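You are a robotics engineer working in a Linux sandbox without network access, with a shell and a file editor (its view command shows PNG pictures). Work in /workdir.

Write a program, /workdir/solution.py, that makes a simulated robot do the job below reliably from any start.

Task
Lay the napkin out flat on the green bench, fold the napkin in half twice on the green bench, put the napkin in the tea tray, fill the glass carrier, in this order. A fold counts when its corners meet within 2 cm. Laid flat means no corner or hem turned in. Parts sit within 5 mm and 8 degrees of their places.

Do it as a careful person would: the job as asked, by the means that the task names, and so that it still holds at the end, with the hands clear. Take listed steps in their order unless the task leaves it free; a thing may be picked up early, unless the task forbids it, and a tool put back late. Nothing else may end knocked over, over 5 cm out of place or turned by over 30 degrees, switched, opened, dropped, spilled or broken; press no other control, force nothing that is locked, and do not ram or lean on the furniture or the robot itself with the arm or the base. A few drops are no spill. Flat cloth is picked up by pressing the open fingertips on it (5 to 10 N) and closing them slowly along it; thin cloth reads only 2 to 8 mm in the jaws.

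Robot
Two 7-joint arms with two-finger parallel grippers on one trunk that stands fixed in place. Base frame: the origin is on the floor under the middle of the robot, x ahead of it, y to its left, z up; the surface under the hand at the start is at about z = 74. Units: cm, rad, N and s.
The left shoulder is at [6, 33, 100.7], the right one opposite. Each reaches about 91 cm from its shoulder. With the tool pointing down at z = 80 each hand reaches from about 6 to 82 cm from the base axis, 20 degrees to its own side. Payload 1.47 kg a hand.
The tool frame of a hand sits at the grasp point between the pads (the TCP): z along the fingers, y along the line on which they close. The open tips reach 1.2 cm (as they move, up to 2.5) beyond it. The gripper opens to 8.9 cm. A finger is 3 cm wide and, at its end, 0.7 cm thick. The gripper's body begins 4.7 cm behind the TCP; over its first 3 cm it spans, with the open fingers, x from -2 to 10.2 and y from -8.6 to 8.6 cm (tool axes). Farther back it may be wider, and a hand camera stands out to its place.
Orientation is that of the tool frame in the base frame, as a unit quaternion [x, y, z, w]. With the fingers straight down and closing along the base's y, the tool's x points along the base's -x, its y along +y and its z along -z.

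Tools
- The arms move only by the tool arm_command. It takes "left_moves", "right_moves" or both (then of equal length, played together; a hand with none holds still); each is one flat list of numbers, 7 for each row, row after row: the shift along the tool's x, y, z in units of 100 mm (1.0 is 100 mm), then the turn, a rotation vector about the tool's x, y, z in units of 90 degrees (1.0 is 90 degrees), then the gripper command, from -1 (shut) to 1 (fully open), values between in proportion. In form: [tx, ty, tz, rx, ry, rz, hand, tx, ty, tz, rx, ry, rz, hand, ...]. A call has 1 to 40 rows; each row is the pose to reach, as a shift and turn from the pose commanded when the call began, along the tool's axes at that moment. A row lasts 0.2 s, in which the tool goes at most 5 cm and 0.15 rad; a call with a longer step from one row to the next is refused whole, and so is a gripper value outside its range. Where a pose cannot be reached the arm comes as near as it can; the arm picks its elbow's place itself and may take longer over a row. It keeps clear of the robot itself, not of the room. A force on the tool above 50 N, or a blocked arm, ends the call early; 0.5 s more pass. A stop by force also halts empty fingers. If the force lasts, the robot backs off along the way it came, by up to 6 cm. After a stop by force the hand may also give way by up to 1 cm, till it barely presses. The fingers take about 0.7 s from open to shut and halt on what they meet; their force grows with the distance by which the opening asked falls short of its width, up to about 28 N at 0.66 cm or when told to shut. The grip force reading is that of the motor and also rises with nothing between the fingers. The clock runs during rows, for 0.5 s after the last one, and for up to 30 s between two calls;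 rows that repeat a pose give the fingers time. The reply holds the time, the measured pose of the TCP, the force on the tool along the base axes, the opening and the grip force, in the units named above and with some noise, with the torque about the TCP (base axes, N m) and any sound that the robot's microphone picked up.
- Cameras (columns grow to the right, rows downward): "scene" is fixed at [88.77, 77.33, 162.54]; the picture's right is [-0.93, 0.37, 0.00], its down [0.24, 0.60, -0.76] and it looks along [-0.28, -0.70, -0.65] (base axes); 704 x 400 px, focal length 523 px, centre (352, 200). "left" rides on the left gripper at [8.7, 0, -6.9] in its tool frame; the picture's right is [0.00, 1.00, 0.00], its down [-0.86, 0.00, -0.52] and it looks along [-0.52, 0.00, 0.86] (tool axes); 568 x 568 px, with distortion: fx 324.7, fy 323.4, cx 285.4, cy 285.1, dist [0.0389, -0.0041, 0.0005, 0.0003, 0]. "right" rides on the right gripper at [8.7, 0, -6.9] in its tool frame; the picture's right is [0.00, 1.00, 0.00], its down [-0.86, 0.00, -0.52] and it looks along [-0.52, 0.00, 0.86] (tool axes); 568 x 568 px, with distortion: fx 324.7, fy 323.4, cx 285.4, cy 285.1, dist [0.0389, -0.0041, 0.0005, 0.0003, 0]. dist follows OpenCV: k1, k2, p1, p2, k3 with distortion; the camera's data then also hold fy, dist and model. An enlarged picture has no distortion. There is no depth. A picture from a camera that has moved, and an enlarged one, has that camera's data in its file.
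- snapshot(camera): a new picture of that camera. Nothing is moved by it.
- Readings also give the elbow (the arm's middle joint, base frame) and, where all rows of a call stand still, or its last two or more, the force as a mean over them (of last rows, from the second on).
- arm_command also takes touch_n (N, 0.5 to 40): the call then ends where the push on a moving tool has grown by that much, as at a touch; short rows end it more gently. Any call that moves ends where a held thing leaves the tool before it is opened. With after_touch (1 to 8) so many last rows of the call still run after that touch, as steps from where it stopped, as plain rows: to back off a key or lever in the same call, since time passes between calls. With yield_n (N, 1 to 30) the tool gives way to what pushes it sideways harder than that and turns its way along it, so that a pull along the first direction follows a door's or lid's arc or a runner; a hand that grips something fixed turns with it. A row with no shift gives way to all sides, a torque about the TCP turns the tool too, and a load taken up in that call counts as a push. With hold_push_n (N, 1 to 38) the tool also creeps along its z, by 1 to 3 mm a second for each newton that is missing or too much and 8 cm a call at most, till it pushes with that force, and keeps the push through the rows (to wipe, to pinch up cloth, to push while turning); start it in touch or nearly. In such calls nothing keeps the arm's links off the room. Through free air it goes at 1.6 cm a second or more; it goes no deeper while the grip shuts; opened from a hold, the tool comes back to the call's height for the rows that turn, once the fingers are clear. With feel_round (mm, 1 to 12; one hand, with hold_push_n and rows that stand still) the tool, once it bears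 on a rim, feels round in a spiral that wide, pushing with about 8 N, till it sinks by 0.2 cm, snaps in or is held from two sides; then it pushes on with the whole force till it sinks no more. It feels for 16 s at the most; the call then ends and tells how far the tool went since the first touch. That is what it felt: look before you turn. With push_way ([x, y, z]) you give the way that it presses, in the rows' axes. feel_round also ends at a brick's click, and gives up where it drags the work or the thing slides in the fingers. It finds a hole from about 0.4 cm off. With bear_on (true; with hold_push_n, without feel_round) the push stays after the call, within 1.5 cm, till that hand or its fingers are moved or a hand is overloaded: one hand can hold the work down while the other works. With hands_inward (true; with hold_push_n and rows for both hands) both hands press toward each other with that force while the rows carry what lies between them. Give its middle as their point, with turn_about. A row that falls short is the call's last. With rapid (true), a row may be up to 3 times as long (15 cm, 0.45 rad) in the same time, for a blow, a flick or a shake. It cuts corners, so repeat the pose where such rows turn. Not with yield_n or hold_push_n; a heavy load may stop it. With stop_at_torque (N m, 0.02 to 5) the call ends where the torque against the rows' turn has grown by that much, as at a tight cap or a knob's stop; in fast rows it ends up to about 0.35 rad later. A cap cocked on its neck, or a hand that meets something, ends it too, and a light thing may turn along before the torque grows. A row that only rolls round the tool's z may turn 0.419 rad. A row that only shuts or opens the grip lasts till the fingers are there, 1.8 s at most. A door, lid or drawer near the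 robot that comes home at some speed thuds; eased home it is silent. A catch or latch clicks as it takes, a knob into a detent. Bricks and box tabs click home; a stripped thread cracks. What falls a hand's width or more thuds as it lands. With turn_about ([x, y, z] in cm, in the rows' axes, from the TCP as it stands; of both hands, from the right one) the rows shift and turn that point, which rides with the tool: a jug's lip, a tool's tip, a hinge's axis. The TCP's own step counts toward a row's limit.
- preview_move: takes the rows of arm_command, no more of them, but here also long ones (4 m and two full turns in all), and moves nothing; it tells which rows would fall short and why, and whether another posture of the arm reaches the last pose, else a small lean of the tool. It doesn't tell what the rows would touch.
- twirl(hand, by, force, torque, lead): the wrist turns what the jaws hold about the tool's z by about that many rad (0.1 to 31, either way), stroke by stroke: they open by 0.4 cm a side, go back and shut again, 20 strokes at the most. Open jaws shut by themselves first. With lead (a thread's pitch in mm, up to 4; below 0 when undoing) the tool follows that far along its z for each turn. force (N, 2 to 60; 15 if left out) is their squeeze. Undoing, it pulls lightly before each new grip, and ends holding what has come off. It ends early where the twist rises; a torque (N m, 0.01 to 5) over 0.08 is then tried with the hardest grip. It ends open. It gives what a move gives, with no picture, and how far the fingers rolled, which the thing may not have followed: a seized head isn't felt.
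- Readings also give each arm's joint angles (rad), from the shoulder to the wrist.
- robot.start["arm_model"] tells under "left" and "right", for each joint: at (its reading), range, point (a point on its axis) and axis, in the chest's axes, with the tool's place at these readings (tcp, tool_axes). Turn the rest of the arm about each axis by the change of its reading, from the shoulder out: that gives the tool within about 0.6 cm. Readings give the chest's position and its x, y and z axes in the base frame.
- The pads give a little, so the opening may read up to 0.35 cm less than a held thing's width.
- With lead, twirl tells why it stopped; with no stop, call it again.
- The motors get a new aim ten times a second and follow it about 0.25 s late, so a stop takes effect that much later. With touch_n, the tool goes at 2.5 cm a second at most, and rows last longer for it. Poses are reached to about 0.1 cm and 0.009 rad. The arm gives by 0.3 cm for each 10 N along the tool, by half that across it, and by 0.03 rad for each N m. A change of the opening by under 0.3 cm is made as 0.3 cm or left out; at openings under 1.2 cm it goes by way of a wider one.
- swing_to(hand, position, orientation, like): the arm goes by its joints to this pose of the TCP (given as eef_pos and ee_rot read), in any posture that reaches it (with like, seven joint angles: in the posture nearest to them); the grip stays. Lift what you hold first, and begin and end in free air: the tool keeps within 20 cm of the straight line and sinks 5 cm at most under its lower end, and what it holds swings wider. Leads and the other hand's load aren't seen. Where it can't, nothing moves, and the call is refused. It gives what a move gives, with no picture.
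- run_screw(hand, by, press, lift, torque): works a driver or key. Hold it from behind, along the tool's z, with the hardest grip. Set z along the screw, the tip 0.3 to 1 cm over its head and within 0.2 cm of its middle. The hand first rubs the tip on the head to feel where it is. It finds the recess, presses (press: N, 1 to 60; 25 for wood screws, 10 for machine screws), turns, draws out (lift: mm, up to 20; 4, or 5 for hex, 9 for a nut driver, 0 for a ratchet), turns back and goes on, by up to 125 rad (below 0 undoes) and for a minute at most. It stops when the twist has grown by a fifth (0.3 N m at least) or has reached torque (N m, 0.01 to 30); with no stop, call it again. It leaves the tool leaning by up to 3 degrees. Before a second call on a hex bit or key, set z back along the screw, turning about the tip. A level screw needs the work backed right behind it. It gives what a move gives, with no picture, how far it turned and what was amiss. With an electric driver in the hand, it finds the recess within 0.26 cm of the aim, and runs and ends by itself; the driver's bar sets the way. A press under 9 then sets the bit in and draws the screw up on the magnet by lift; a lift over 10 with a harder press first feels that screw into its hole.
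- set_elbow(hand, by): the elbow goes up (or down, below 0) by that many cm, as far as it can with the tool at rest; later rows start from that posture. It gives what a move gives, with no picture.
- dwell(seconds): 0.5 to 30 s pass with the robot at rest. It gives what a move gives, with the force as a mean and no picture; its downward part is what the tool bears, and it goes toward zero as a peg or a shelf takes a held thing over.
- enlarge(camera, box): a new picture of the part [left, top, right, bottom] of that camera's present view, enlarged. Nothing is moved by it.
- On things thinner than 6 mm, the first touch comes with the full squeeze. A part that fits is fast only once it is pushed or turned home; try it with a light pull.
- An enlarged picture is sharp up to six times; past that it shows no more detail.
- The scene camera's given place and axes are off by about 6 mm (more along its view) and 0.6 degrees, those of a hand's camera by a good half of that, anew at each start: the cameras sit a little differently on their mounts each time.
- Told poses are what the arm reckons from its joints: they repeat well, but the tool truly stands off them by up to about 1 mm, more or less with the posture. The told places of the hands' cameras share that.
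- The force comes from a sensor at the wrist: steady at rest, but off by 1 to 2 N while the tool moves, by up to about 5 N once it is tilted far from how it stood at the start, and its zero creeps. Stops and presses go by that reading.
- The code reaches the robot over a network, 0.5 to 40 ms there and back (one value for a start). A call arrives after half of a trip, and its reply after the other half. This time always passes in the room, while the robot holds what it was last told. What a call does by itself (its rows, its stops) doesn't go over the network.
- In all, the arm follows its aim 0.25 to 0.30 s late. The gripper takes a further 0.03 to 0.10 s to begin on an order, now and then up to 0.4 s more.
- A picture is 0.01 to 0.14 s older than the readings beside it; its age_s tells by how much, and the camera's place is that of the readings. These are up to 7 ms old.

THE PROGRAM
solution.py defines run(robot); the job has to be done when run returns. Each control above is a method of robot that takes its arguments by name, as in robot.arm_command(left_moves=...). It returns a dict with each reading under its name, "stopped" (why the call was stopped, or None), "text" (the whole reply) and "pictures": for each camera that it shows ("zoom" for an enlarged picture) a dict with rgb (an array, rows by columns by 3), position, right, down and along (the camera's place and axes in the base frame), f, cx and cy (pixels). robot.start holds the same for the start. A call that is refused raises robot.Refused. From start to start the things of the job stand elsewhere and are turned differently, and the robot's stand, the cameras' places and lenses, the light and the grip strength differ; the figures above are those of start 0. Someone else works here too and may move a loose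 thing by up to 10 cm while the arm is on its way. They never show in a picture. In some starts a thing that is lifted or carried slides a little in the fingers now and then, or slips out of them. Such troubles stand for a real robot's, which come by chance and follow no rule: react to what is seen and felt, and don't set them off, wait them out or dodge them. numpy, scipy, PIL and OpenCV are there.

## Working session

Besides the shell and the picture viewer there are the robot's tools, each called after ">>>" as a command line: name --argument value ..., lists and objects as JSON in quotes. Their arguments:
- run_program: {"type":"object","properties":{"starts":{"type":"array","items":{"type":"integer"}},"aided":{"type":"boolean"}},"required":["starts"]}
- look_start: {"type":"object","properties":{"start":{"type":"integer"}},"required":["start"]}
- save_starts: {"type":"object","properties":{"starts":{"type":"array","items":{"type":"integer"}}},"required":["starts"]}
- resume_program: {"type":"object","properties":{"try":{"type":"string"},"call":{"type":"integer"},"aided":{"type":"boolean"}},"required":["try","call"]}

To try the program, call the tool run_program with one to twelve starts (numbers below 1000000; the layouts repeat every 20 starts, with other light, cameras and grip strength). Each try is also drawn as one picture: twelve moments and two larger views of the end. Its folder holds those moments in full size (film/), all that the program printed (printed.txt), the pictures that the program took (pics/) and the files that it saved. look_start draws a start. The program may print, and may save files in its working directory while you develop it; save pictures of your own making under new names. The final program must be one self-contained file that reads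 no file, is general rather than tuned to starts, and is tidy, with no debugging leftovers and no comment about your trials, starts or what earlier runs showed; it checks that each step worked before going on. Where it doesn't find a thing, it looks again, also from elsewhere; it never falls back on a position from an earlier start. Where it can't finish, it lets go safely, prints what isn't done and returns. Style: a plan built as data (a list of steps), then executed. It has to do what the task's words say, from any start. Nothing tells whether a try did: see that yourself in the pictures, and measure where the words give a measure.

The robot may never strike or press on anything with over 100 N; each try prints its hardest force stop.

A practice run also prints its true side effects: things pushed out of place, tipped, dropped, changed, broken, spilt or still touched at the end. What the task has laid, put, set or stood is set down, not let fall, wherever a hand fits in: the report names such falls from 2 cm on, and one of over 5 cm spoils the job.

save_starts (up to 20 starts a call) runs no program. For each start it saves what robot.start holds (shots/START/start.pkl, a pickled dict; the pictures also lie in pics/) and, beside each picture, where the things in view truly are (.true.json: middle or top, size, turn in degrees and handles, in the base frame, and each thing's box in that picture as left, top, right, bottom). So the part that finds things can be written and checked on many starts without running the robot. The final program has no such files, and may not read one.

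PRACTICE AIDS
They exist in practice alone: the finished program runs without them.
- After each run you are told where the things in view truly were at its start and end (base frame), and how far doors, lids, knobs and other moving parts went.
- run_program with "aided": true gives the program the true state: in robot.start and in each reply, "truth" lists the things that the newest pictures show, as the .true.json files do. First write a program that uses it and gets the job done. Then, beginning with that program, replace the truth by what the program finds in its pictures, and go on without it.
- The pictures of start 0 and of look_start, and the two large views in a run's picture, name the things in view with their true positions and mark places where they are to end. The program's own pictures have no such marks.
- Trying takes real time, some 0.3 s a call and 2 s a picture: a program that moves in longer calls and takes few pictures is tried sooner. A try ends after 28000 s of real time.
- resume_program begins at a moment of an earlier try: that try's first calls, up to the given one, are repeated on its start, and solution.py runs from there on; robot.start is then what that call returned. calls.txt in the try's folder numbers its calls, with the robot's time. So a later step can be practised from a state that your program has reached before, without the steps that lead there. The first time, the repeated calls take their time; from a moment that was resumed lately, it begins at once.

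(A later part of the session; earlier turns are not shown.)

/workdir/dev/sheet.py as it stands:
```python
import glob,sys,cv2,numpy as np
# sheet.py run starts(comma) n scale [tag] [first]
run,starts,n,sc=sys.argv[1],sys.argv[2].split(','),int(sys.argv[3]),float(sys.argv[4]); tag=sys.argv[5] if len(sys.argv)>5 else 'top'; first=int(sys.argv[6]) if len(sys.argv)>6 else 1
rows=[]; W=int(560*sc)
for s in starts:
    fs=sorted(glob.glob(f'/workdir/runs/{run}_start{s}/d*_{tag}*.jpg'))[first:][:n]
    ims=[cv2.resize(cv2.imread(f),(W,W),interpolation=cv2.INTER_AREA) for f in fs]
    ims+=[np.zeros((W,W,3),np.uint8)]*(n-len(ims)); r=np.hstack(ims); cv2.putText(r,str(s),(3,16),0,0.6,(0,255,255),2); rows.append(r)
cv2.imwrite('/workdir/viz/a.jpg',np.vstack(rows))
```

>>> run_program --starts '[0,1,2,3,4,5,7,8,9,10,11,14]' --aided true

```text
start 0: the program ran to its end; ended at 153 s after 93 calls; force stops 0; side effects: none; picture: runs/017_start0/film.png
truly, at the start (base frame, cm): napkin middle [52.0, -20.0, 76.1], its own corners [[53.4, -18.5, 74.1], [42.5, -25.2, 74.6], [46.4, -17.5, 75.2], [53.2, -22.6, 78.9]], 17% lying open; green bench top [69.8, -19.8, 74.0], turned -90.0 degrees; tea tray top [52.7, -52.9, 74.4], turned -117.0 degrees; glass carrier middle [59.7, 10.3, 80.7], turned -94.0 degrees; chai glass middle [37.0, 4.2, 78.0], turned -87.0 degrees; chai glass middle [38.1, 15.0, 78.0], turned -108.0 degrees; chai glass middle [46.2, 1.4, 78.0], turned -57.0 degrees; chai glass middle [46.2, 10.1, 78.0], turned -86.0 degrees; tea tray middle [52.7, -52.9, 75.1], turned -117.0 degrees
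truly, at the end (base frame, cm): napkin middle [46.8, -14.4, 74.3], its own corners [[32.9, -33.6, 75.3], [30.4, -2.8, 75.1], [59.2, 3.7, 74.1], [65.1, -28.2, 74.5]], 89% lying open; green bench top [69.8, -19.8, 74.0], turned -90.0 degrees; tea tray top [52.7, -52.9, 74.4], turned -117.0 degrees; glass carrier middle [59.7, 10.3, 80.7], turned -94.0 degrees; chai glass middle [37.0, 4.2, 78.0], turned -87.0 degrees; chai glass middle [38.1, 15.0, 78.0], turned -108.0 degrees; chai glass middle [46.2, 1.4, 78.0], turned -57.0 degrees; chai glass middle [46.2, 10.1, 78.0], turned -86.0 degrees

start 1: the program ran to its end; ended at 129 s after 81 calls; force stops 0; side effects: none; picture: runs/017_start1/film.png
truly, at the start (base frame, cm): napkin middle [52.0, -15.0, 76.1], its own corners [[53.4, -13.5, 74.1], [42.5, -20.2, 74.6], [46.4, -12.5, 75.2], [53.2, -17.6, 78.9]], 17% lying open; green bench top [69.8, -14.8, 74.0], turned -90.0 degrees; tea tray top [53.5, -45.5, 74.4], turned -85.0 degrees; glass carrier middle [61.2, 14.4, 80.7], turned -88.0 degrees; chai glass middle [36.7, 6.4, 78.0], turned -109.0 degrees; chai glass middle [37.9, 19.6, 78.0], turned -96.0 degrees; chai glass middle [45.9, 8.9, 78.0], turned -102.0 degrees; chai glass middle [48.3, 19.3, 78.0], turned -81.0 degrees; tea tray middle [53.5, -45.5, 75.1], turned -85.0 degrees
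truly, at the end (base frame, cm): napkin middle [39.8, -17.0, 74.5], its own corners [[58.4, -11.8, 74.3], [30.5, -1.1, 74.1], [47.6, -20.3, 74.1], [41.8, -37.4, 77.1]], 60% lying open; green bench top [69.8, -14.8, 74.0], turned -90.0 degrees; tea tray top [53.5, -45.5, 74.4], turned -85.0 degrees; glass carrier middle [61.2, 14.4, 80.7], turned -88.0 degrees; chai glass middle [36.7, 6.4, 78.0], turned -109.0 degrees; chai glass middle [37.9, 19.6, 78.0], turned -96.0 degrees; chai glass middle [45.9, 8.9, 78.0], turned -102.0 degrees; chai glass middle [48.3, 19.3, 78.0], turned -81.0 degrees

start 2: the program ran to its end; ended at 160 s after 93 calls; force stops 0; side effects: none; picture: runs/017_start2/film.png
truly, at the start (base frame, cm): napkin middle [47.0, -15.0, 76.1], its own corners [[48.4, -13.5, 74.1], [37.5, -20.2, 74.6], [41.4, -12.5, 75.2], [48.2, -17.6, 78.9]], 17% lying open; green bench top [64.8, -14.8, 74.0], turned -90.0 degrees; tea tray top [45.1, -46.6, 74.4], turned -67.0 degrees; glass carrier middle [56.8, 14.6, 80.7], turned -85.0 degrees; chai glass middle [32.3, 6.2, 78.0], turned -96.0 degrees; chai glass middle [34.0, 17.1, 78.0], turned -95.0 degrees; chai glass middle [43.5, 7.2, 78.0], turned -101.0 degrees; chai glass middle [43.8, 18.7, 78.0], turned -74.0 degrees; tea tray middle [45.1, -46.6, 75.1], turned -67.0 degrees
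truly, at the end (base frame, cm): napkin middle [49.1, -12.2, 74.8], its own corners [[57.4, -13.4, 74.1], [28.9, -16.5, 75.3], [56.5, -26.8, 75.3], [65.5, -6.6, 74.1]], 53% lying open; green bench top [64.8, -14.8, 74.0], turned -90.0 degrees; tea tray top [45.1, -46.6, 74.4], turned -67.0 degrees; glass carrier middle [63.4, 22.0, 80.7], turned -91.0 degrees; chai glass middle [32.3, 6.2, 78.0], turned -96.0 degrees; chai glass middle [34.0, 17.1, 78.0], turned -95.0 degrees; chai glass middle [43.5, 7.2, 78.0], turned -101.0 degrees; chai glass middle [43.8, 18.7, 78.0], turned -74.0 degrees

start 3: the program ran to its end; ended at 158 s after 84 calls; force stops 0; side effects: none; picture: runs/017_start3/film.png
truly, at the start (base frame, cm): napkin middle [42.0, -20.0, 76.1], its own corners [[43.4, -18.5, 74.1], [32.5, -25.2, 74.6], [36.4, -17.5, 75.2], [43.2, -22.6, 78.9]], 17% lying open; green bench top [59.8, -19.8, 74.0], turned -90.0 degrees; tea tray top [42.1, -53.7, 74.4], turned -85.0 degrees; glass carrier middle [51.9, 7.2, 80.7], turned -85.0 degrees; chai glass middle [28.6, 3.1, 78.0], turned -90.0 degrees; chai glass middle [27.9, 12.5, 78.0], turned -59.0 degrees; chai glass middle [36.8, 4.6, 78.0], turned -101.0 degrees; chai glass middle [39.4, 14.5, 78.0], turned -96.0 degrees; tea tray middle [42.1, -53.7, 75.1], turned -85.0 degrees
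truly, at the end (base frame, cm): napkin middle [44.7, -16.6, 74.3], its own corners [[64.5, -29.2, 74.1], [36.5, -34.4, 74.3], [31.5, -9.7, 75.7], [52.0, -3.0, 74.3]], 73% lying open; green bench top [59.8, -19.8, 74.0], turned -90.0 degrees; tea tray top [42.1, -53.7, 74.4], turned -85.0 degrees; glass carrier middle [51.9, 7.2, 80.7], turned -85.0 degrees; chai glass middle [28.6, 3.1, 78.0], turned -90.0 degrees; chai glass middle [27.9, 12.5, 78.0], turned -59.0 degrees; chai glass middle [36.8, 4.6, 78.0], turned -101.0 degrees; chai glass middle [39.4, 14.5, 78.0], turned -96.0 degrees

start 4: the program ran to its end; ended at 160 s after 87 calls; force stops 0; side effects: none; picture: runs/017_start4/film.png
truly, at the start (base frame, cm): napkin middle [47.0, -25.0, 76.1], its own corners [[48.4, -23.6, 74.1], [37.5, -30.2, 74.6], [41.4, -22.6, 75.2], [48.2, -27.6, 78.9]], 17% lying open; green bench top [64.8, -24.8, 74.0], turned -90.0 degrees; tea tray top [48.7, -57.6, 74.4], turned -96.0 degrees; glass carrier middle [56.2, 4.8, 80.7], turned -124.0 degrees; chai glass middle [30.8, -2.6, 78.0], turned -102.0 degrees; chai glass middle [33.7, 9.2, 78.0], turned -56.0 degrees; chai glass middle [40.4, 0.6, 78.0], turned -94.0 degrees; chai glass middle [42.4, 9.8, 78.0], turned -95.0 degrees; tea tray middle [48.7, -57.6, 75.1], turned -96.0 degrees
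truly, at the end (base frame, cm): napkin middle [41.6, -21.2, 74.4], its own corners [[33.7, -37.1, 76.8], [37.1, -16.0, 74.1], [51.2, -0.3, 74.1], [58.6, -33.4, 74.4]], 71% lying open; green bench top [64.8, -24.8, 74.0], turned -90.0 degrees; tea tray top [48.7, -57.6, 74.4], turned -96.0 degrees; glass carrier middle [56.2, 4.8, 80.7], turned -124.0 degrees; chai glass middle [30.8, -2.6, 78.0], turned -102.0 degrees; chai glass middle [33.7, 9.2, 78.0], turned -56.0 degrees; chai glass middle [40.4, 0.6, 78.0], turned -94.0 degrees; chai glass middle [42.4, 9.8, 78.0], turned -95.0 degrees

start 5: the program ran to its end; ended at 162 s after 96 calls; force stops 0; side effects: none; picture: runs/017_start5/film.png
truly, at the start (base frame, cm): napkin middle [47.0, -15.0, 76.1], its own corners [[48.4, -13.5, 74.1], [37.5, -20.2, 74.6], [41.4, -12.5, 75.2], [48.2, -17.6, 78.9]], 17% lying open; green bench top [64.8, -14.8, 74.0], turned -90.0 degrees; tea tray top [47.3, -49.9, 74.4], turned -89.0 degrees; glass carrier middle [54.3, 12.6, 80.7], turned -93.0 degrees; chai glass middle [34.7, 9.8, 78.0], turned -86.0 degrees; chai glass middle [34.6, 17.8, 78.0], turned -95.0 degrees; chai glass middle [42.7, 9.9, 78.0], turned -94.0 degrees; chai glass middle [42.1, 19.0, 78.0], turned -93.0 degrees
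truly, at the end (base frame, cm): napkin middle [78.0, -26.7, 75.6], its own corners [[81.8, -32.9, 74.1], [83.0, -30.0, 75.9], [83.9, -24.3, 75.8], [77.0, -25.1, 74.1]], 17% lying open; green bench top [64.8, -14.8, 74.0], turned -90.0 degrees; tea tray top [47.3, -49.9, 74.4], turned -89.0 degrees; glass carrier middle [54.3, 12.6, 80.7], turned -93.0 degrees; chai glass middle [34.7, 9.8, 78.0], turned -86.0 degrees; chai glass middle [34.6, 17.8, 78.0], turned -95.0 degrees; chai glass middle [42.7, 9.9, 78.0], turned -94.0 degrees; chai glass middle [42.1, 19.0, 78.0], turned -93.0 degrees

start 7: the program ran to its end; ended at 167 s after 92 calls; force stops 0; side effects: none; picture: runs/017_start7/film.png
truly, at the start (base frame, cm): napkin middle [42.0, -30.0, 76.1], its own corners [[43.4, -28.6, 74.1], [32.5, -35.2, 74.6], [36.4, -27.6, 75.2], [43.2, -32.6, 78.9]], 17% lying open; green bench top [59.8, -29.8, 74.0], turned -90.0 degrees; tea tray top [42.1, -59.7, 74.4], turned -106.0 degrees; glass carrier middle [49.5, 2.2, 80.7], turned -99.0 degrees; chai glass middle [27.9, -7.4, 78.0], turned -107.0 degrees; chai glass middle [27.3, 3.4, 78.0], turned -85.0 degrees; chai glass middle [36.2, -7.3, 78.0], turned -96.0 degrees; chai glass middle [35.8, 3.0, 78.0], turned -87.0 degrees; tea tray middle [42.1, -59.7, 75.1], turned -106.0 degrees
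truly, at the end (base frame, cm): napkin middle [35.5, -34.3, 75.0], its own corners [[47.8, -41.5, 74.1], [39.8, -13.5, 75.4], [45.1, -36.7, 74.1], [32.6, -39.2, 77.5]], 33% lying open; green bench top [59.8, -29.8, 74.0], turned -90.0 degrees; tea tray top [40.0, -58.8, 74.4], turned -99.0 degrees; glass carrier middle [49.5, 2.2, 80.7], turned -99.0 degrees; chai glass middle [27.9, -7.4, 78.0], turned -107.0 degrees; chai glass middle [27.3, 3.4, 78.0], turned -85.0 degrees; chai glass middle [34.2, -6.1, 78.0], turned -129.0 degrees; chai glass middle [35.8, 3.0, 78.0], turned -87.0 degrees; tea tray middle [40.0, -58.8, 75.1], turned -99.0 degrees

start 8: the program ran to its end; ended at 162 s after 86 calls; force stops 0; side effects: none; picture: runs/017_start8/film.png
truly, at the start (base frame, cm): napkin middle [42.0, -20.0, 76.1], its own corners [[43.4, -18.6, 74.1], [32.5, -25.2, 74.6], [36.4, -17.6, 75.2], [43.2, -22.6, 78.9]], 17% lying open; green bench top [59.8, -19.8, 74.0], turned -90.0 degrees; tea tray top [40.8, -49.7, 74.4], turned -88.0 degrees; glass carrier middle [51.5, 6.3, 80.7], turned -108.0 degrees; chai glass middle [26.7, 2.4, 78.0], turned -63.0 degrees; chai glass middle [26.6, 14.1, 78.0], turned -68.0 degrees; chai glass middle [36.2, 1.6, 78.0], turned -100.0 degrees; chai glass middle [38.0, 13.0, 78.0], turned -68.0 degrees; tea tray middle [40.8, -49.7, 75.1], turned -88.0 degrees
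truly, at the end (base frame, cm): napkin middle [47.1, -19.8, 74.2], its own corners [[31.8, -4.4, 75.2], [61.0, -6.2, 74.5], [63.7, -35.7, 74.1], [32.7, -36.0, 74.1]], 92% lying open; green bench top [59.8, -19.8, 74.0], turned -90.0 degrees; tea tray top [40.8, -49.7, 74.4], turned -88.0 degrees; glass carrier middle [51.5, 6.3, 80.7], turned -108.0 degrees; chai glass middle [26.7, 2.4, 78.0], turned -63.0 degrees; chai glass middle [26.6, 14.1, 78.0], turned -68.0 degrees; chai glass middle [36.2, 1.6, 78.0], turned -100.0 degrees; chai glass middle [38.0, 13.0, 78.0], turned -68.0 degrees

start 9: the program ran to its end; ended at 156 s after 95 calls; force stops 0; side effects: none; picture: runs/017_start9/film.png
truly, at the start (base frame, cm): napkin middle [42.0, -25.0, 76.1], its own corners [[43.4, -23.5, 74.1], [32.5, -30.2, 74.6], [36.4, -22.5, 75.2], [43.2, -27.6, 78.9]], 17% lying open; green bench top [59.8, -24.8, 74.0], turned -90.0 degrees; tea tray top [42.1, -54.4, 74.4], turned -89.0 degrees; glass carrier middle [51.4, 2.5, 80.7], turned -54.0 degrees; chai glass middle [25.8, -1.6, 78.0], turned -100.0 degrees; chai glass middle [29.4, 10.1, 78.0], turned -112.0 degrees; chai glass middle [36.7, 0.2, 78.0], turned -89.0 degrees; chai glass middle [37.6, 7.6, 78.0], turned -95.0 degrees; tea tray middle [42.1, -54.4, 75.1], turned -89.0 degrees
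truly, at the end (base frame, cm): napkin middle [33.0, -31.8, 75.2], its own corners [[46.5, -29.1, 74.7], [41.8, -15.1, 74.1], [38.9, -36.0, 74.2], [31.3, -46.6, 74.5]], 34% lying open; green bench top [59.8, -24.8, 74.0], turned -90.0 degrees; tea tray top [40.7, -53.2, 74.4], turned -88.0 degrees; glass carrier middle [51.4, 2.5, 80.7], turned -54.0 degrees; chai glass middle [25.8, -1.6, 78.0], turned -100.0 degrees; chai glass middle [29.4, 10.1, 78.0], turned -112.0 degrees; chai glass middle [36.7, 0.2, 78.0], turned -89.0 degrees; chai glass middle [37.6, 7.6, 78.0], turned -95.0 degrees

start 10: the program ran to its end; ended at 171 s after 94 calls; force stops 0; side effects: none; picture: runs/017_start10/film.png
truly, at the start (base frame, cm): napkin middle [47.0, -15.0, 76.1], its own corners [[48.4, -13.5, 74.1], [37.5, -20.2, 74.6], [41.4, -12.5, 75.2], [48.2, -17.6, 78.9]], 17% lying open; green bench top [64.8, -14.8, 74.0], turned -90.0 degrees; tea tray top [50.5, -46.9, 74.4], turned -77.0 degrees; glass carrier middle [57.4, 11.7, 80.7], turned -63.0 degrees; chai glass middle [32.4, 8.5, 78.0], turned -103.0 degrees; chai glass middle [32.0, 17.7, 78.0], turned -55.0 degrees; chai glass middle [41.9, 7.4, 78.0], turned -113.0 degrees; chai glass middle [43.4, 19.7, 78.0], turned -91.0 degrees; tea tray middle [50.5, -46.9, 75.1], turned -77.0 degrees
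truly, at the end (base frame, cm): napkin middle [49.4, -13.9, 74.2], its own corners [[65.6, 4.7, 74.1], [32.2, 1.8, 74.4], [34.1, -31.1, 75.2], [66.4, -27.7, 75.0]], 98% lying open; green bench top [64.8, -14.8, 74.0], turned -90.0 degrees; tea tray top [50.5, -46.9, 74.4], turned -77.0 degrees; glass carrier middle [57.4, 11.7, 80.7], turned -63.0 degrees; chai glass middle [32.4, 8.5, 78.0], turned -103.0 degrees; chai glass middle [32.0, 17.7, 78.0], turned -55.0 degrees; chai glass middle [41.9, 7.4, 78.0], turned -113.0 degrees; chai glass middle [43.4, 19.7, 78.0], turned -91.0 degrees; tea tray middle [50.5, -46.9, 75.1], turned -77.0 degrees

start 11: the program ran to its end; ended at 157 s after 113 calls; force stops 0; side effects: none; picture: runs/017_start11/film.png
truly, at the start (base frame, cm): napkin middle [52.0, -20.0, 76.1], its own corners [[53.4, -18.5, 74.1], [42.5, -25.2, 74.6], [46.4, -17.5, 75.2], [53.2, -22.6, 78.9]], 17% lying open; green bench top [69.8, -19.8, 74.0], turned -90.0 degrees; tea tray top [52.5, -49.2, 74.4], turned -72.0 degrees; glass carrier middle [61.0, 7.8, 80.7], turned -94.0 degrees; chai glass middle [36.4, 4.3, 78.0], turned -89.0 degrees; chai glass middle [39.2, 13.4, 78.0], turned -114.0 degrees; chai glass middle [48.0, 4.0, 78.0], turned -78.0 degrees; chai glass middle [49.0, 12.0, 78.0], turned -85.0 degrees; tea tray middle [52.5, -49.2, 75.1], turned -72.0 degrees
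truly, at the end (base frame, cm): napkin middle [52.8, -16.3, 75.0], its own corners [[53.5, -12.7, 74.0], [37.5, -14.2, 75.7], [58.4, -19.4, 74.2], [66.6, -16.4, 74.1]], 42% lying open; green bench top [69.8, -19.8, 74.0], turned -90.0 degrees; tea tray top [52.5, -49.2, 74.4], turned -72.0 degrees; glass carrier middle [61.0, 7.8, 80.7], turned -94.0 degrees; chai glass middle [36.4, 4.3, 78.0], turned -89.0 degrees; chai glass middle [39.2, 13.4, 78.0], turned -114.0 degrees; chai glass middle [48.0, 4.0, 78.0], turned -78.0 degrees; chai glass middle [49.0, 12.0, 78.0], turned -85.0 degrees

start 14: the program ran to its end; ended at 156 s after 84 calls; force stops 0; side effects: none; picture: runs/017_start14/film.png
truly, at the start (base frame, cm): napkin middle [42.0, -30.0, 76.1], its own corners [[43.4, -28.6, 74.1], [32.5, -35.2, 74.6], [36.4, -27.6, 75.2], [43.2, -32.6, 78.9]], 17% lying open; green bench top [59.8, -29.8, 74.0], turned -90.0 degrees; tea tray top [43.7, -59.8, 74.4], turned -76.0 degrees; glass carrier middle [52.4, -0.7, 80.7], turned -105.0 degrees; chai glass middle [29.4, -7.1, 78.0], turned -82.0 degrees; chai glass middle [30.0, 5.5, 78.0], turned -89.0 degrees; chai glass middle [37.0, -5.5, 78.0], turned -87.0 degrees; chai glass middle [39.3, 4.5, 78.0], turned -74.0 degrees; tea tray middle [43.7, -59.8, 75.1], turned -76.0 degrees
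truly, at the end (base frame, cm): napkin middle [47.2, -26.1, 74.3], its own corners [[61.3, -43.4, 74.1], [58.7, -9.7, 74.4], [34.3, -10.4, 74.3], [33.0, -39.2, 75.5]], 83% lying open; green bench top [59.8, -29.8, 74.0], turned -90.0 degrees; tea tray top [43.7, -59.8, 74.4], turned -76.0 degrees; glass carrier middle [52.4, -0.7, 80.7], turned -105.0 degrees; chai glass middle [28.8, -6.9, 78.0], turned -91.0 degrees; chai glass middle [30.0, 5.5, 78.0], turned -89.0 degrees; chai glass middle [36.8, -5.2, 78.0], turned -89.0 degrees; chai glass middle [39.3, 4.5, 78.0], turned -74.0 degrees; tea tray middle [43.7, -59.8, 75.1], turned -76.0 degrees
```

```bash
cd /workdir; for s in 0 4 8 1 5 9 2 10 14 3 7 11; do L=runs/017_start$s/log.txt; echo "== $s: $(grep 'seen area\|FLAT' $L | awk '/FLAT/{printf "F "} /seen/{printf "%s ", $(NF-1)}') |$(grep -h 'lifted' $L | sed 's/.*lifted//' | tr -d '\n')"; done; grep -h '!!\|refused' runs/017_start*/log.txt | grep -v 'changed by as much' | sed 's/out of reach, approached as far as the arm can//' | cut -c1-200 | head -12; python3 dev/sheet.py 017 0,4,8,1,5,9 6 0.45
```

```text
== 0: 0.17 0.39 0.27 0.61 0.61 0.61 0.61 0.61 0.61 0.89 0.89 0.89 0.89 0.89 0.89 0.89  | [0.2] [0.29, 0.2] [0.32, 0.2] [0.2, 0.2]
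== 4: 0.17 0.39 0.28 0.58 0.58 0.44 0.71 0.71  | [0.21] [0.21, 0.28] [0.28, 0.28] [0.21, 0.23] [0.21, 0.21]
== 8: 0.17 0.35 0.78 0.84 0.96 0.92  | [0.2] [0.31, 0.2] [0.85, 0.17] [0.2, 0.17] [0.2, 0.24]
== 1: 0.17 0.45 0.43 0.6 0.6 0.6 0.6 0.6 0.6 0.6 0.6 0.6 0.6  | [0.15] [0.21, 0.0] [0.21, 0.25] [0.0, 0.15]
== 5: 0.17 0.4 0.38 0.38 0.53 0.53 0.58 0.58 0.17 0.17  | [0.21] [0.0, 0.0] [0.27, 0.0] [0.17, 0.27] [0.21, 0.48] [0.13, 0.17]
== 9: 0.17 0.39 0.47 0.47 0.35 0.35 0.35 0.34 0.34 0.34  | [0.2] [0.88, 0.2] [0.2, 0.2] [0.0, 0.4]
== 2: 0.17 0.38 0.37 0.36 0.35 0.54 0.54 0.53  | [0.24] [0.0, 0.15] [0.0, 0.32] [0.0, 0.32] [0.27, 0.2] [0.36]
== 10: 0.17 0.38 0.54 0.54 0.54 0.54 0.54 0.54 0.59 0.94 0.98 F  | [0.2] [0.2, 0.15] [0.2, 0.2] [0.25, 0.68] [0.2, 0.2]
== 14: 0.17 0.45 0.45 0.45 0.72 0.93 0.83  | [0.21] [0.21, 0.25] [0.21, 0.21] [0.15, 0.21] [0.25, 0.15]
== 3: 0.17 0.38 0.37 0.46 0.64 0.73  | [0.2] [0.27, 0.0] [0.82, 0.2] [0.2, 0.27] [0.51, 0.2]
== 7: 0.17 0.36 0.34 0.27 0.27 0.49 0.48 0.33  | [0.2] [0.2, 0.23] [0.08, 0.27] [0.2] [0.0, 0.16] [0.12, 0.27]
== 11: 0.17 0.41 0.41 0.41 0.41 0.41 0.41 0.41 0.41 0.41 0.41 0.41 0.39 0.4 0.4 0.4 0.4 0.4 0.4 0.4 0.4 0.4 0.42  | [0.19] [0.0, 0.0] [0.19, 0.0] [0.19, 0.19] [0.19, 0.19]
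61 !! left hand : row 6 (row 6: the arm would meet the other arm; short by 2.3 cm and 0.05 rad) [66.66 -6.9 110.62 109.36 26.39 -16.36 0.] [77.64 -31.13 110.67 126.87 26.27 0.64 0.]
55 !! left hand : row 4 (row 4: the arm would meet the other arm; short by 3.4 cm and 0.12 rad) [37.27 -16.84 82.16 194.48 19.36 5. 3.4] [66.32 -16.78 81.97 207.43 0. 0. 3.4]
57 !! left hand : row 1 (row 1: the arm would meet the other arm; short by 1.3 cm and 0.05 rad) [37.27 -16.84 82.16 194.48 19.36 5. 3.4] [66.32 -16.78 81.97 207.43 0. 0. 3.4]
83 !! stopped in row 3 (left hand): the held thing left the tool; the commanded pose is now the [38.75 -18.86 79.24 195.77 19.62 5.28 0.] [65.56 -15.23 79.05 205.29 0.03 -0.11 0.]
98 !! stopped in row 3 (right hand): the held thing left the tool; the commanded pose is now the [63.66 -14.39 79.1 195.16 38.48 10.43 0.] [32.89 -22.96 79.05 226.67 0.05 -0.11 0.]
130 !! left hand : row 5 (row 5: the arm would meet the other arm; short by 1.5 cm and 0.03 rad) [74.74 -2.75 115.4 100.98 39.84 -20.05 0.] [79.22 -29.47 115.47 104.06 35.29 1.67 0.]
150 !! left hand : row 4 (row 4: the arm would meet the other arm; short by 0.4 cm and 0.01 rad) [74.99 -3.12 115.4 100.71 39.79 -20.17 0.] [79.17 -29.23 115.47 103.8 34.62 1.75 0.]
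155 !! left hand : row 2 (row 2: the arm would meet the other arm; short by 2.5 cm and 0.0 rad) [36.92 -17.93 94. 179.77 8.49 0.56 3.] [63.49 -16.26 94. 204.96 1.11 -0.22 3.]
53 !! left hand : row 5 (row 5: the arm would meet the other arm; short by 6.2 cm and 0.14 rad) [32.33 -16.67 82.1 216.93 15.99 12.02 4.4] [58.25 -4.76 81.91 200.58 0. 0. 4.4]
80 refused swing it found no way there; nothing moved
47 !! left hand : row 7 (row 7: the arm would meet the other arm; short by 4.5 cm and 0.08 rad) [32.66 -24.76 82.09 222.9 7.33 6.81 3.6] [61.72 -21.04 81.95 212.01 0. 0. 3.6]
57 !! left hand : row 5 (row 5: the arm would meet the other arm; short by 0.5 cm and 0.01 rad) [63.82 -11.52 115.62 122.28 27.89 -20.75 0.] [74.48 -36.14 115.68 119.63 25.68 -1.21 0.]
```

```bash
cd /workdir && ls && ls parts dev runs | head -120 && wc -l parts/*.py dev/*.py
```

```text
dev
parts
pics
runs
shots
solution.py
start0
viz
dev:
build.py
dbg.py
draw.py
e1.py
e2.py
e3.py
e4.py
e5.py
e6.py
e7.py
last.sh
load.py
mont.py
room.py
sheet.py
t1.py
t2.py
t3.py
vx.py
x1.py
x2.py
x3.py
xl.py
xlib.py

parts:
p1_geometry.py
p2_view.py
p3_cloth.py
p4_things.py
p5_arms.py
p6_bench.py
p7_pinch.py
p8_napkin.py

runs:
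002_start0
003_start0
004_start1
004_start13
004_start2
004_start3
004_start4
004_start7
005_start13
006_start13
007_start13
008_start13
009_start21
009_start26
009_start28
009_start29
009_start31
009_start32
009_start34
009_start36
010_start6
011_start0
011_start1
011_start2
011_start3
011_start6
011_start7
012_start0
012_start1
012_start2
012_start3
013_start0
013_start1
013_start10
013_start11
013_start2
013_start3
013_start4
013_start5
013_start6
013_start7
013_start8
013_start9
014_start4
015_start0
016_start9
017_start0
017_start1
017_start10
017_start11
017_start14
017_start2
017_start3
017_start4
017_start5
017_start7
017_start8
017_start9
   75 parts/p1_geometry.py
   90 parts/p2_view.py
   98 parts/p3_cloth.py
  155 parts/p4_things.py
  261 parts/p5_arms.py
  117 parts/p6_bench.py
  121 parts/p7_pinch.py
  169 parts/p8_napkin.py
    8 dev/build.py
   38 dev/dbg.py
   12 dev/draw.py
   20 dev/e1.py
    9 dev/e2.py
   13 dev/e3.py
    9 dev/e4.py
    9 dev/e5.py
   17 dev/e6.py
   15 dev/e7.py
    4 dev/load.py
   15 dev/mont.py
   31 dev/room.py
    9 dev/sheet.py
   14 dev/t1.py
   20 dev/t2.py
   15 dev/t3.py
    5 dev/vx.py
   11 dev/x1.py
   31 dev/x2.py
   36 dev/x3.py
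   20 dev/xl.py
  102 dev/xlib.py
 1549 total
```

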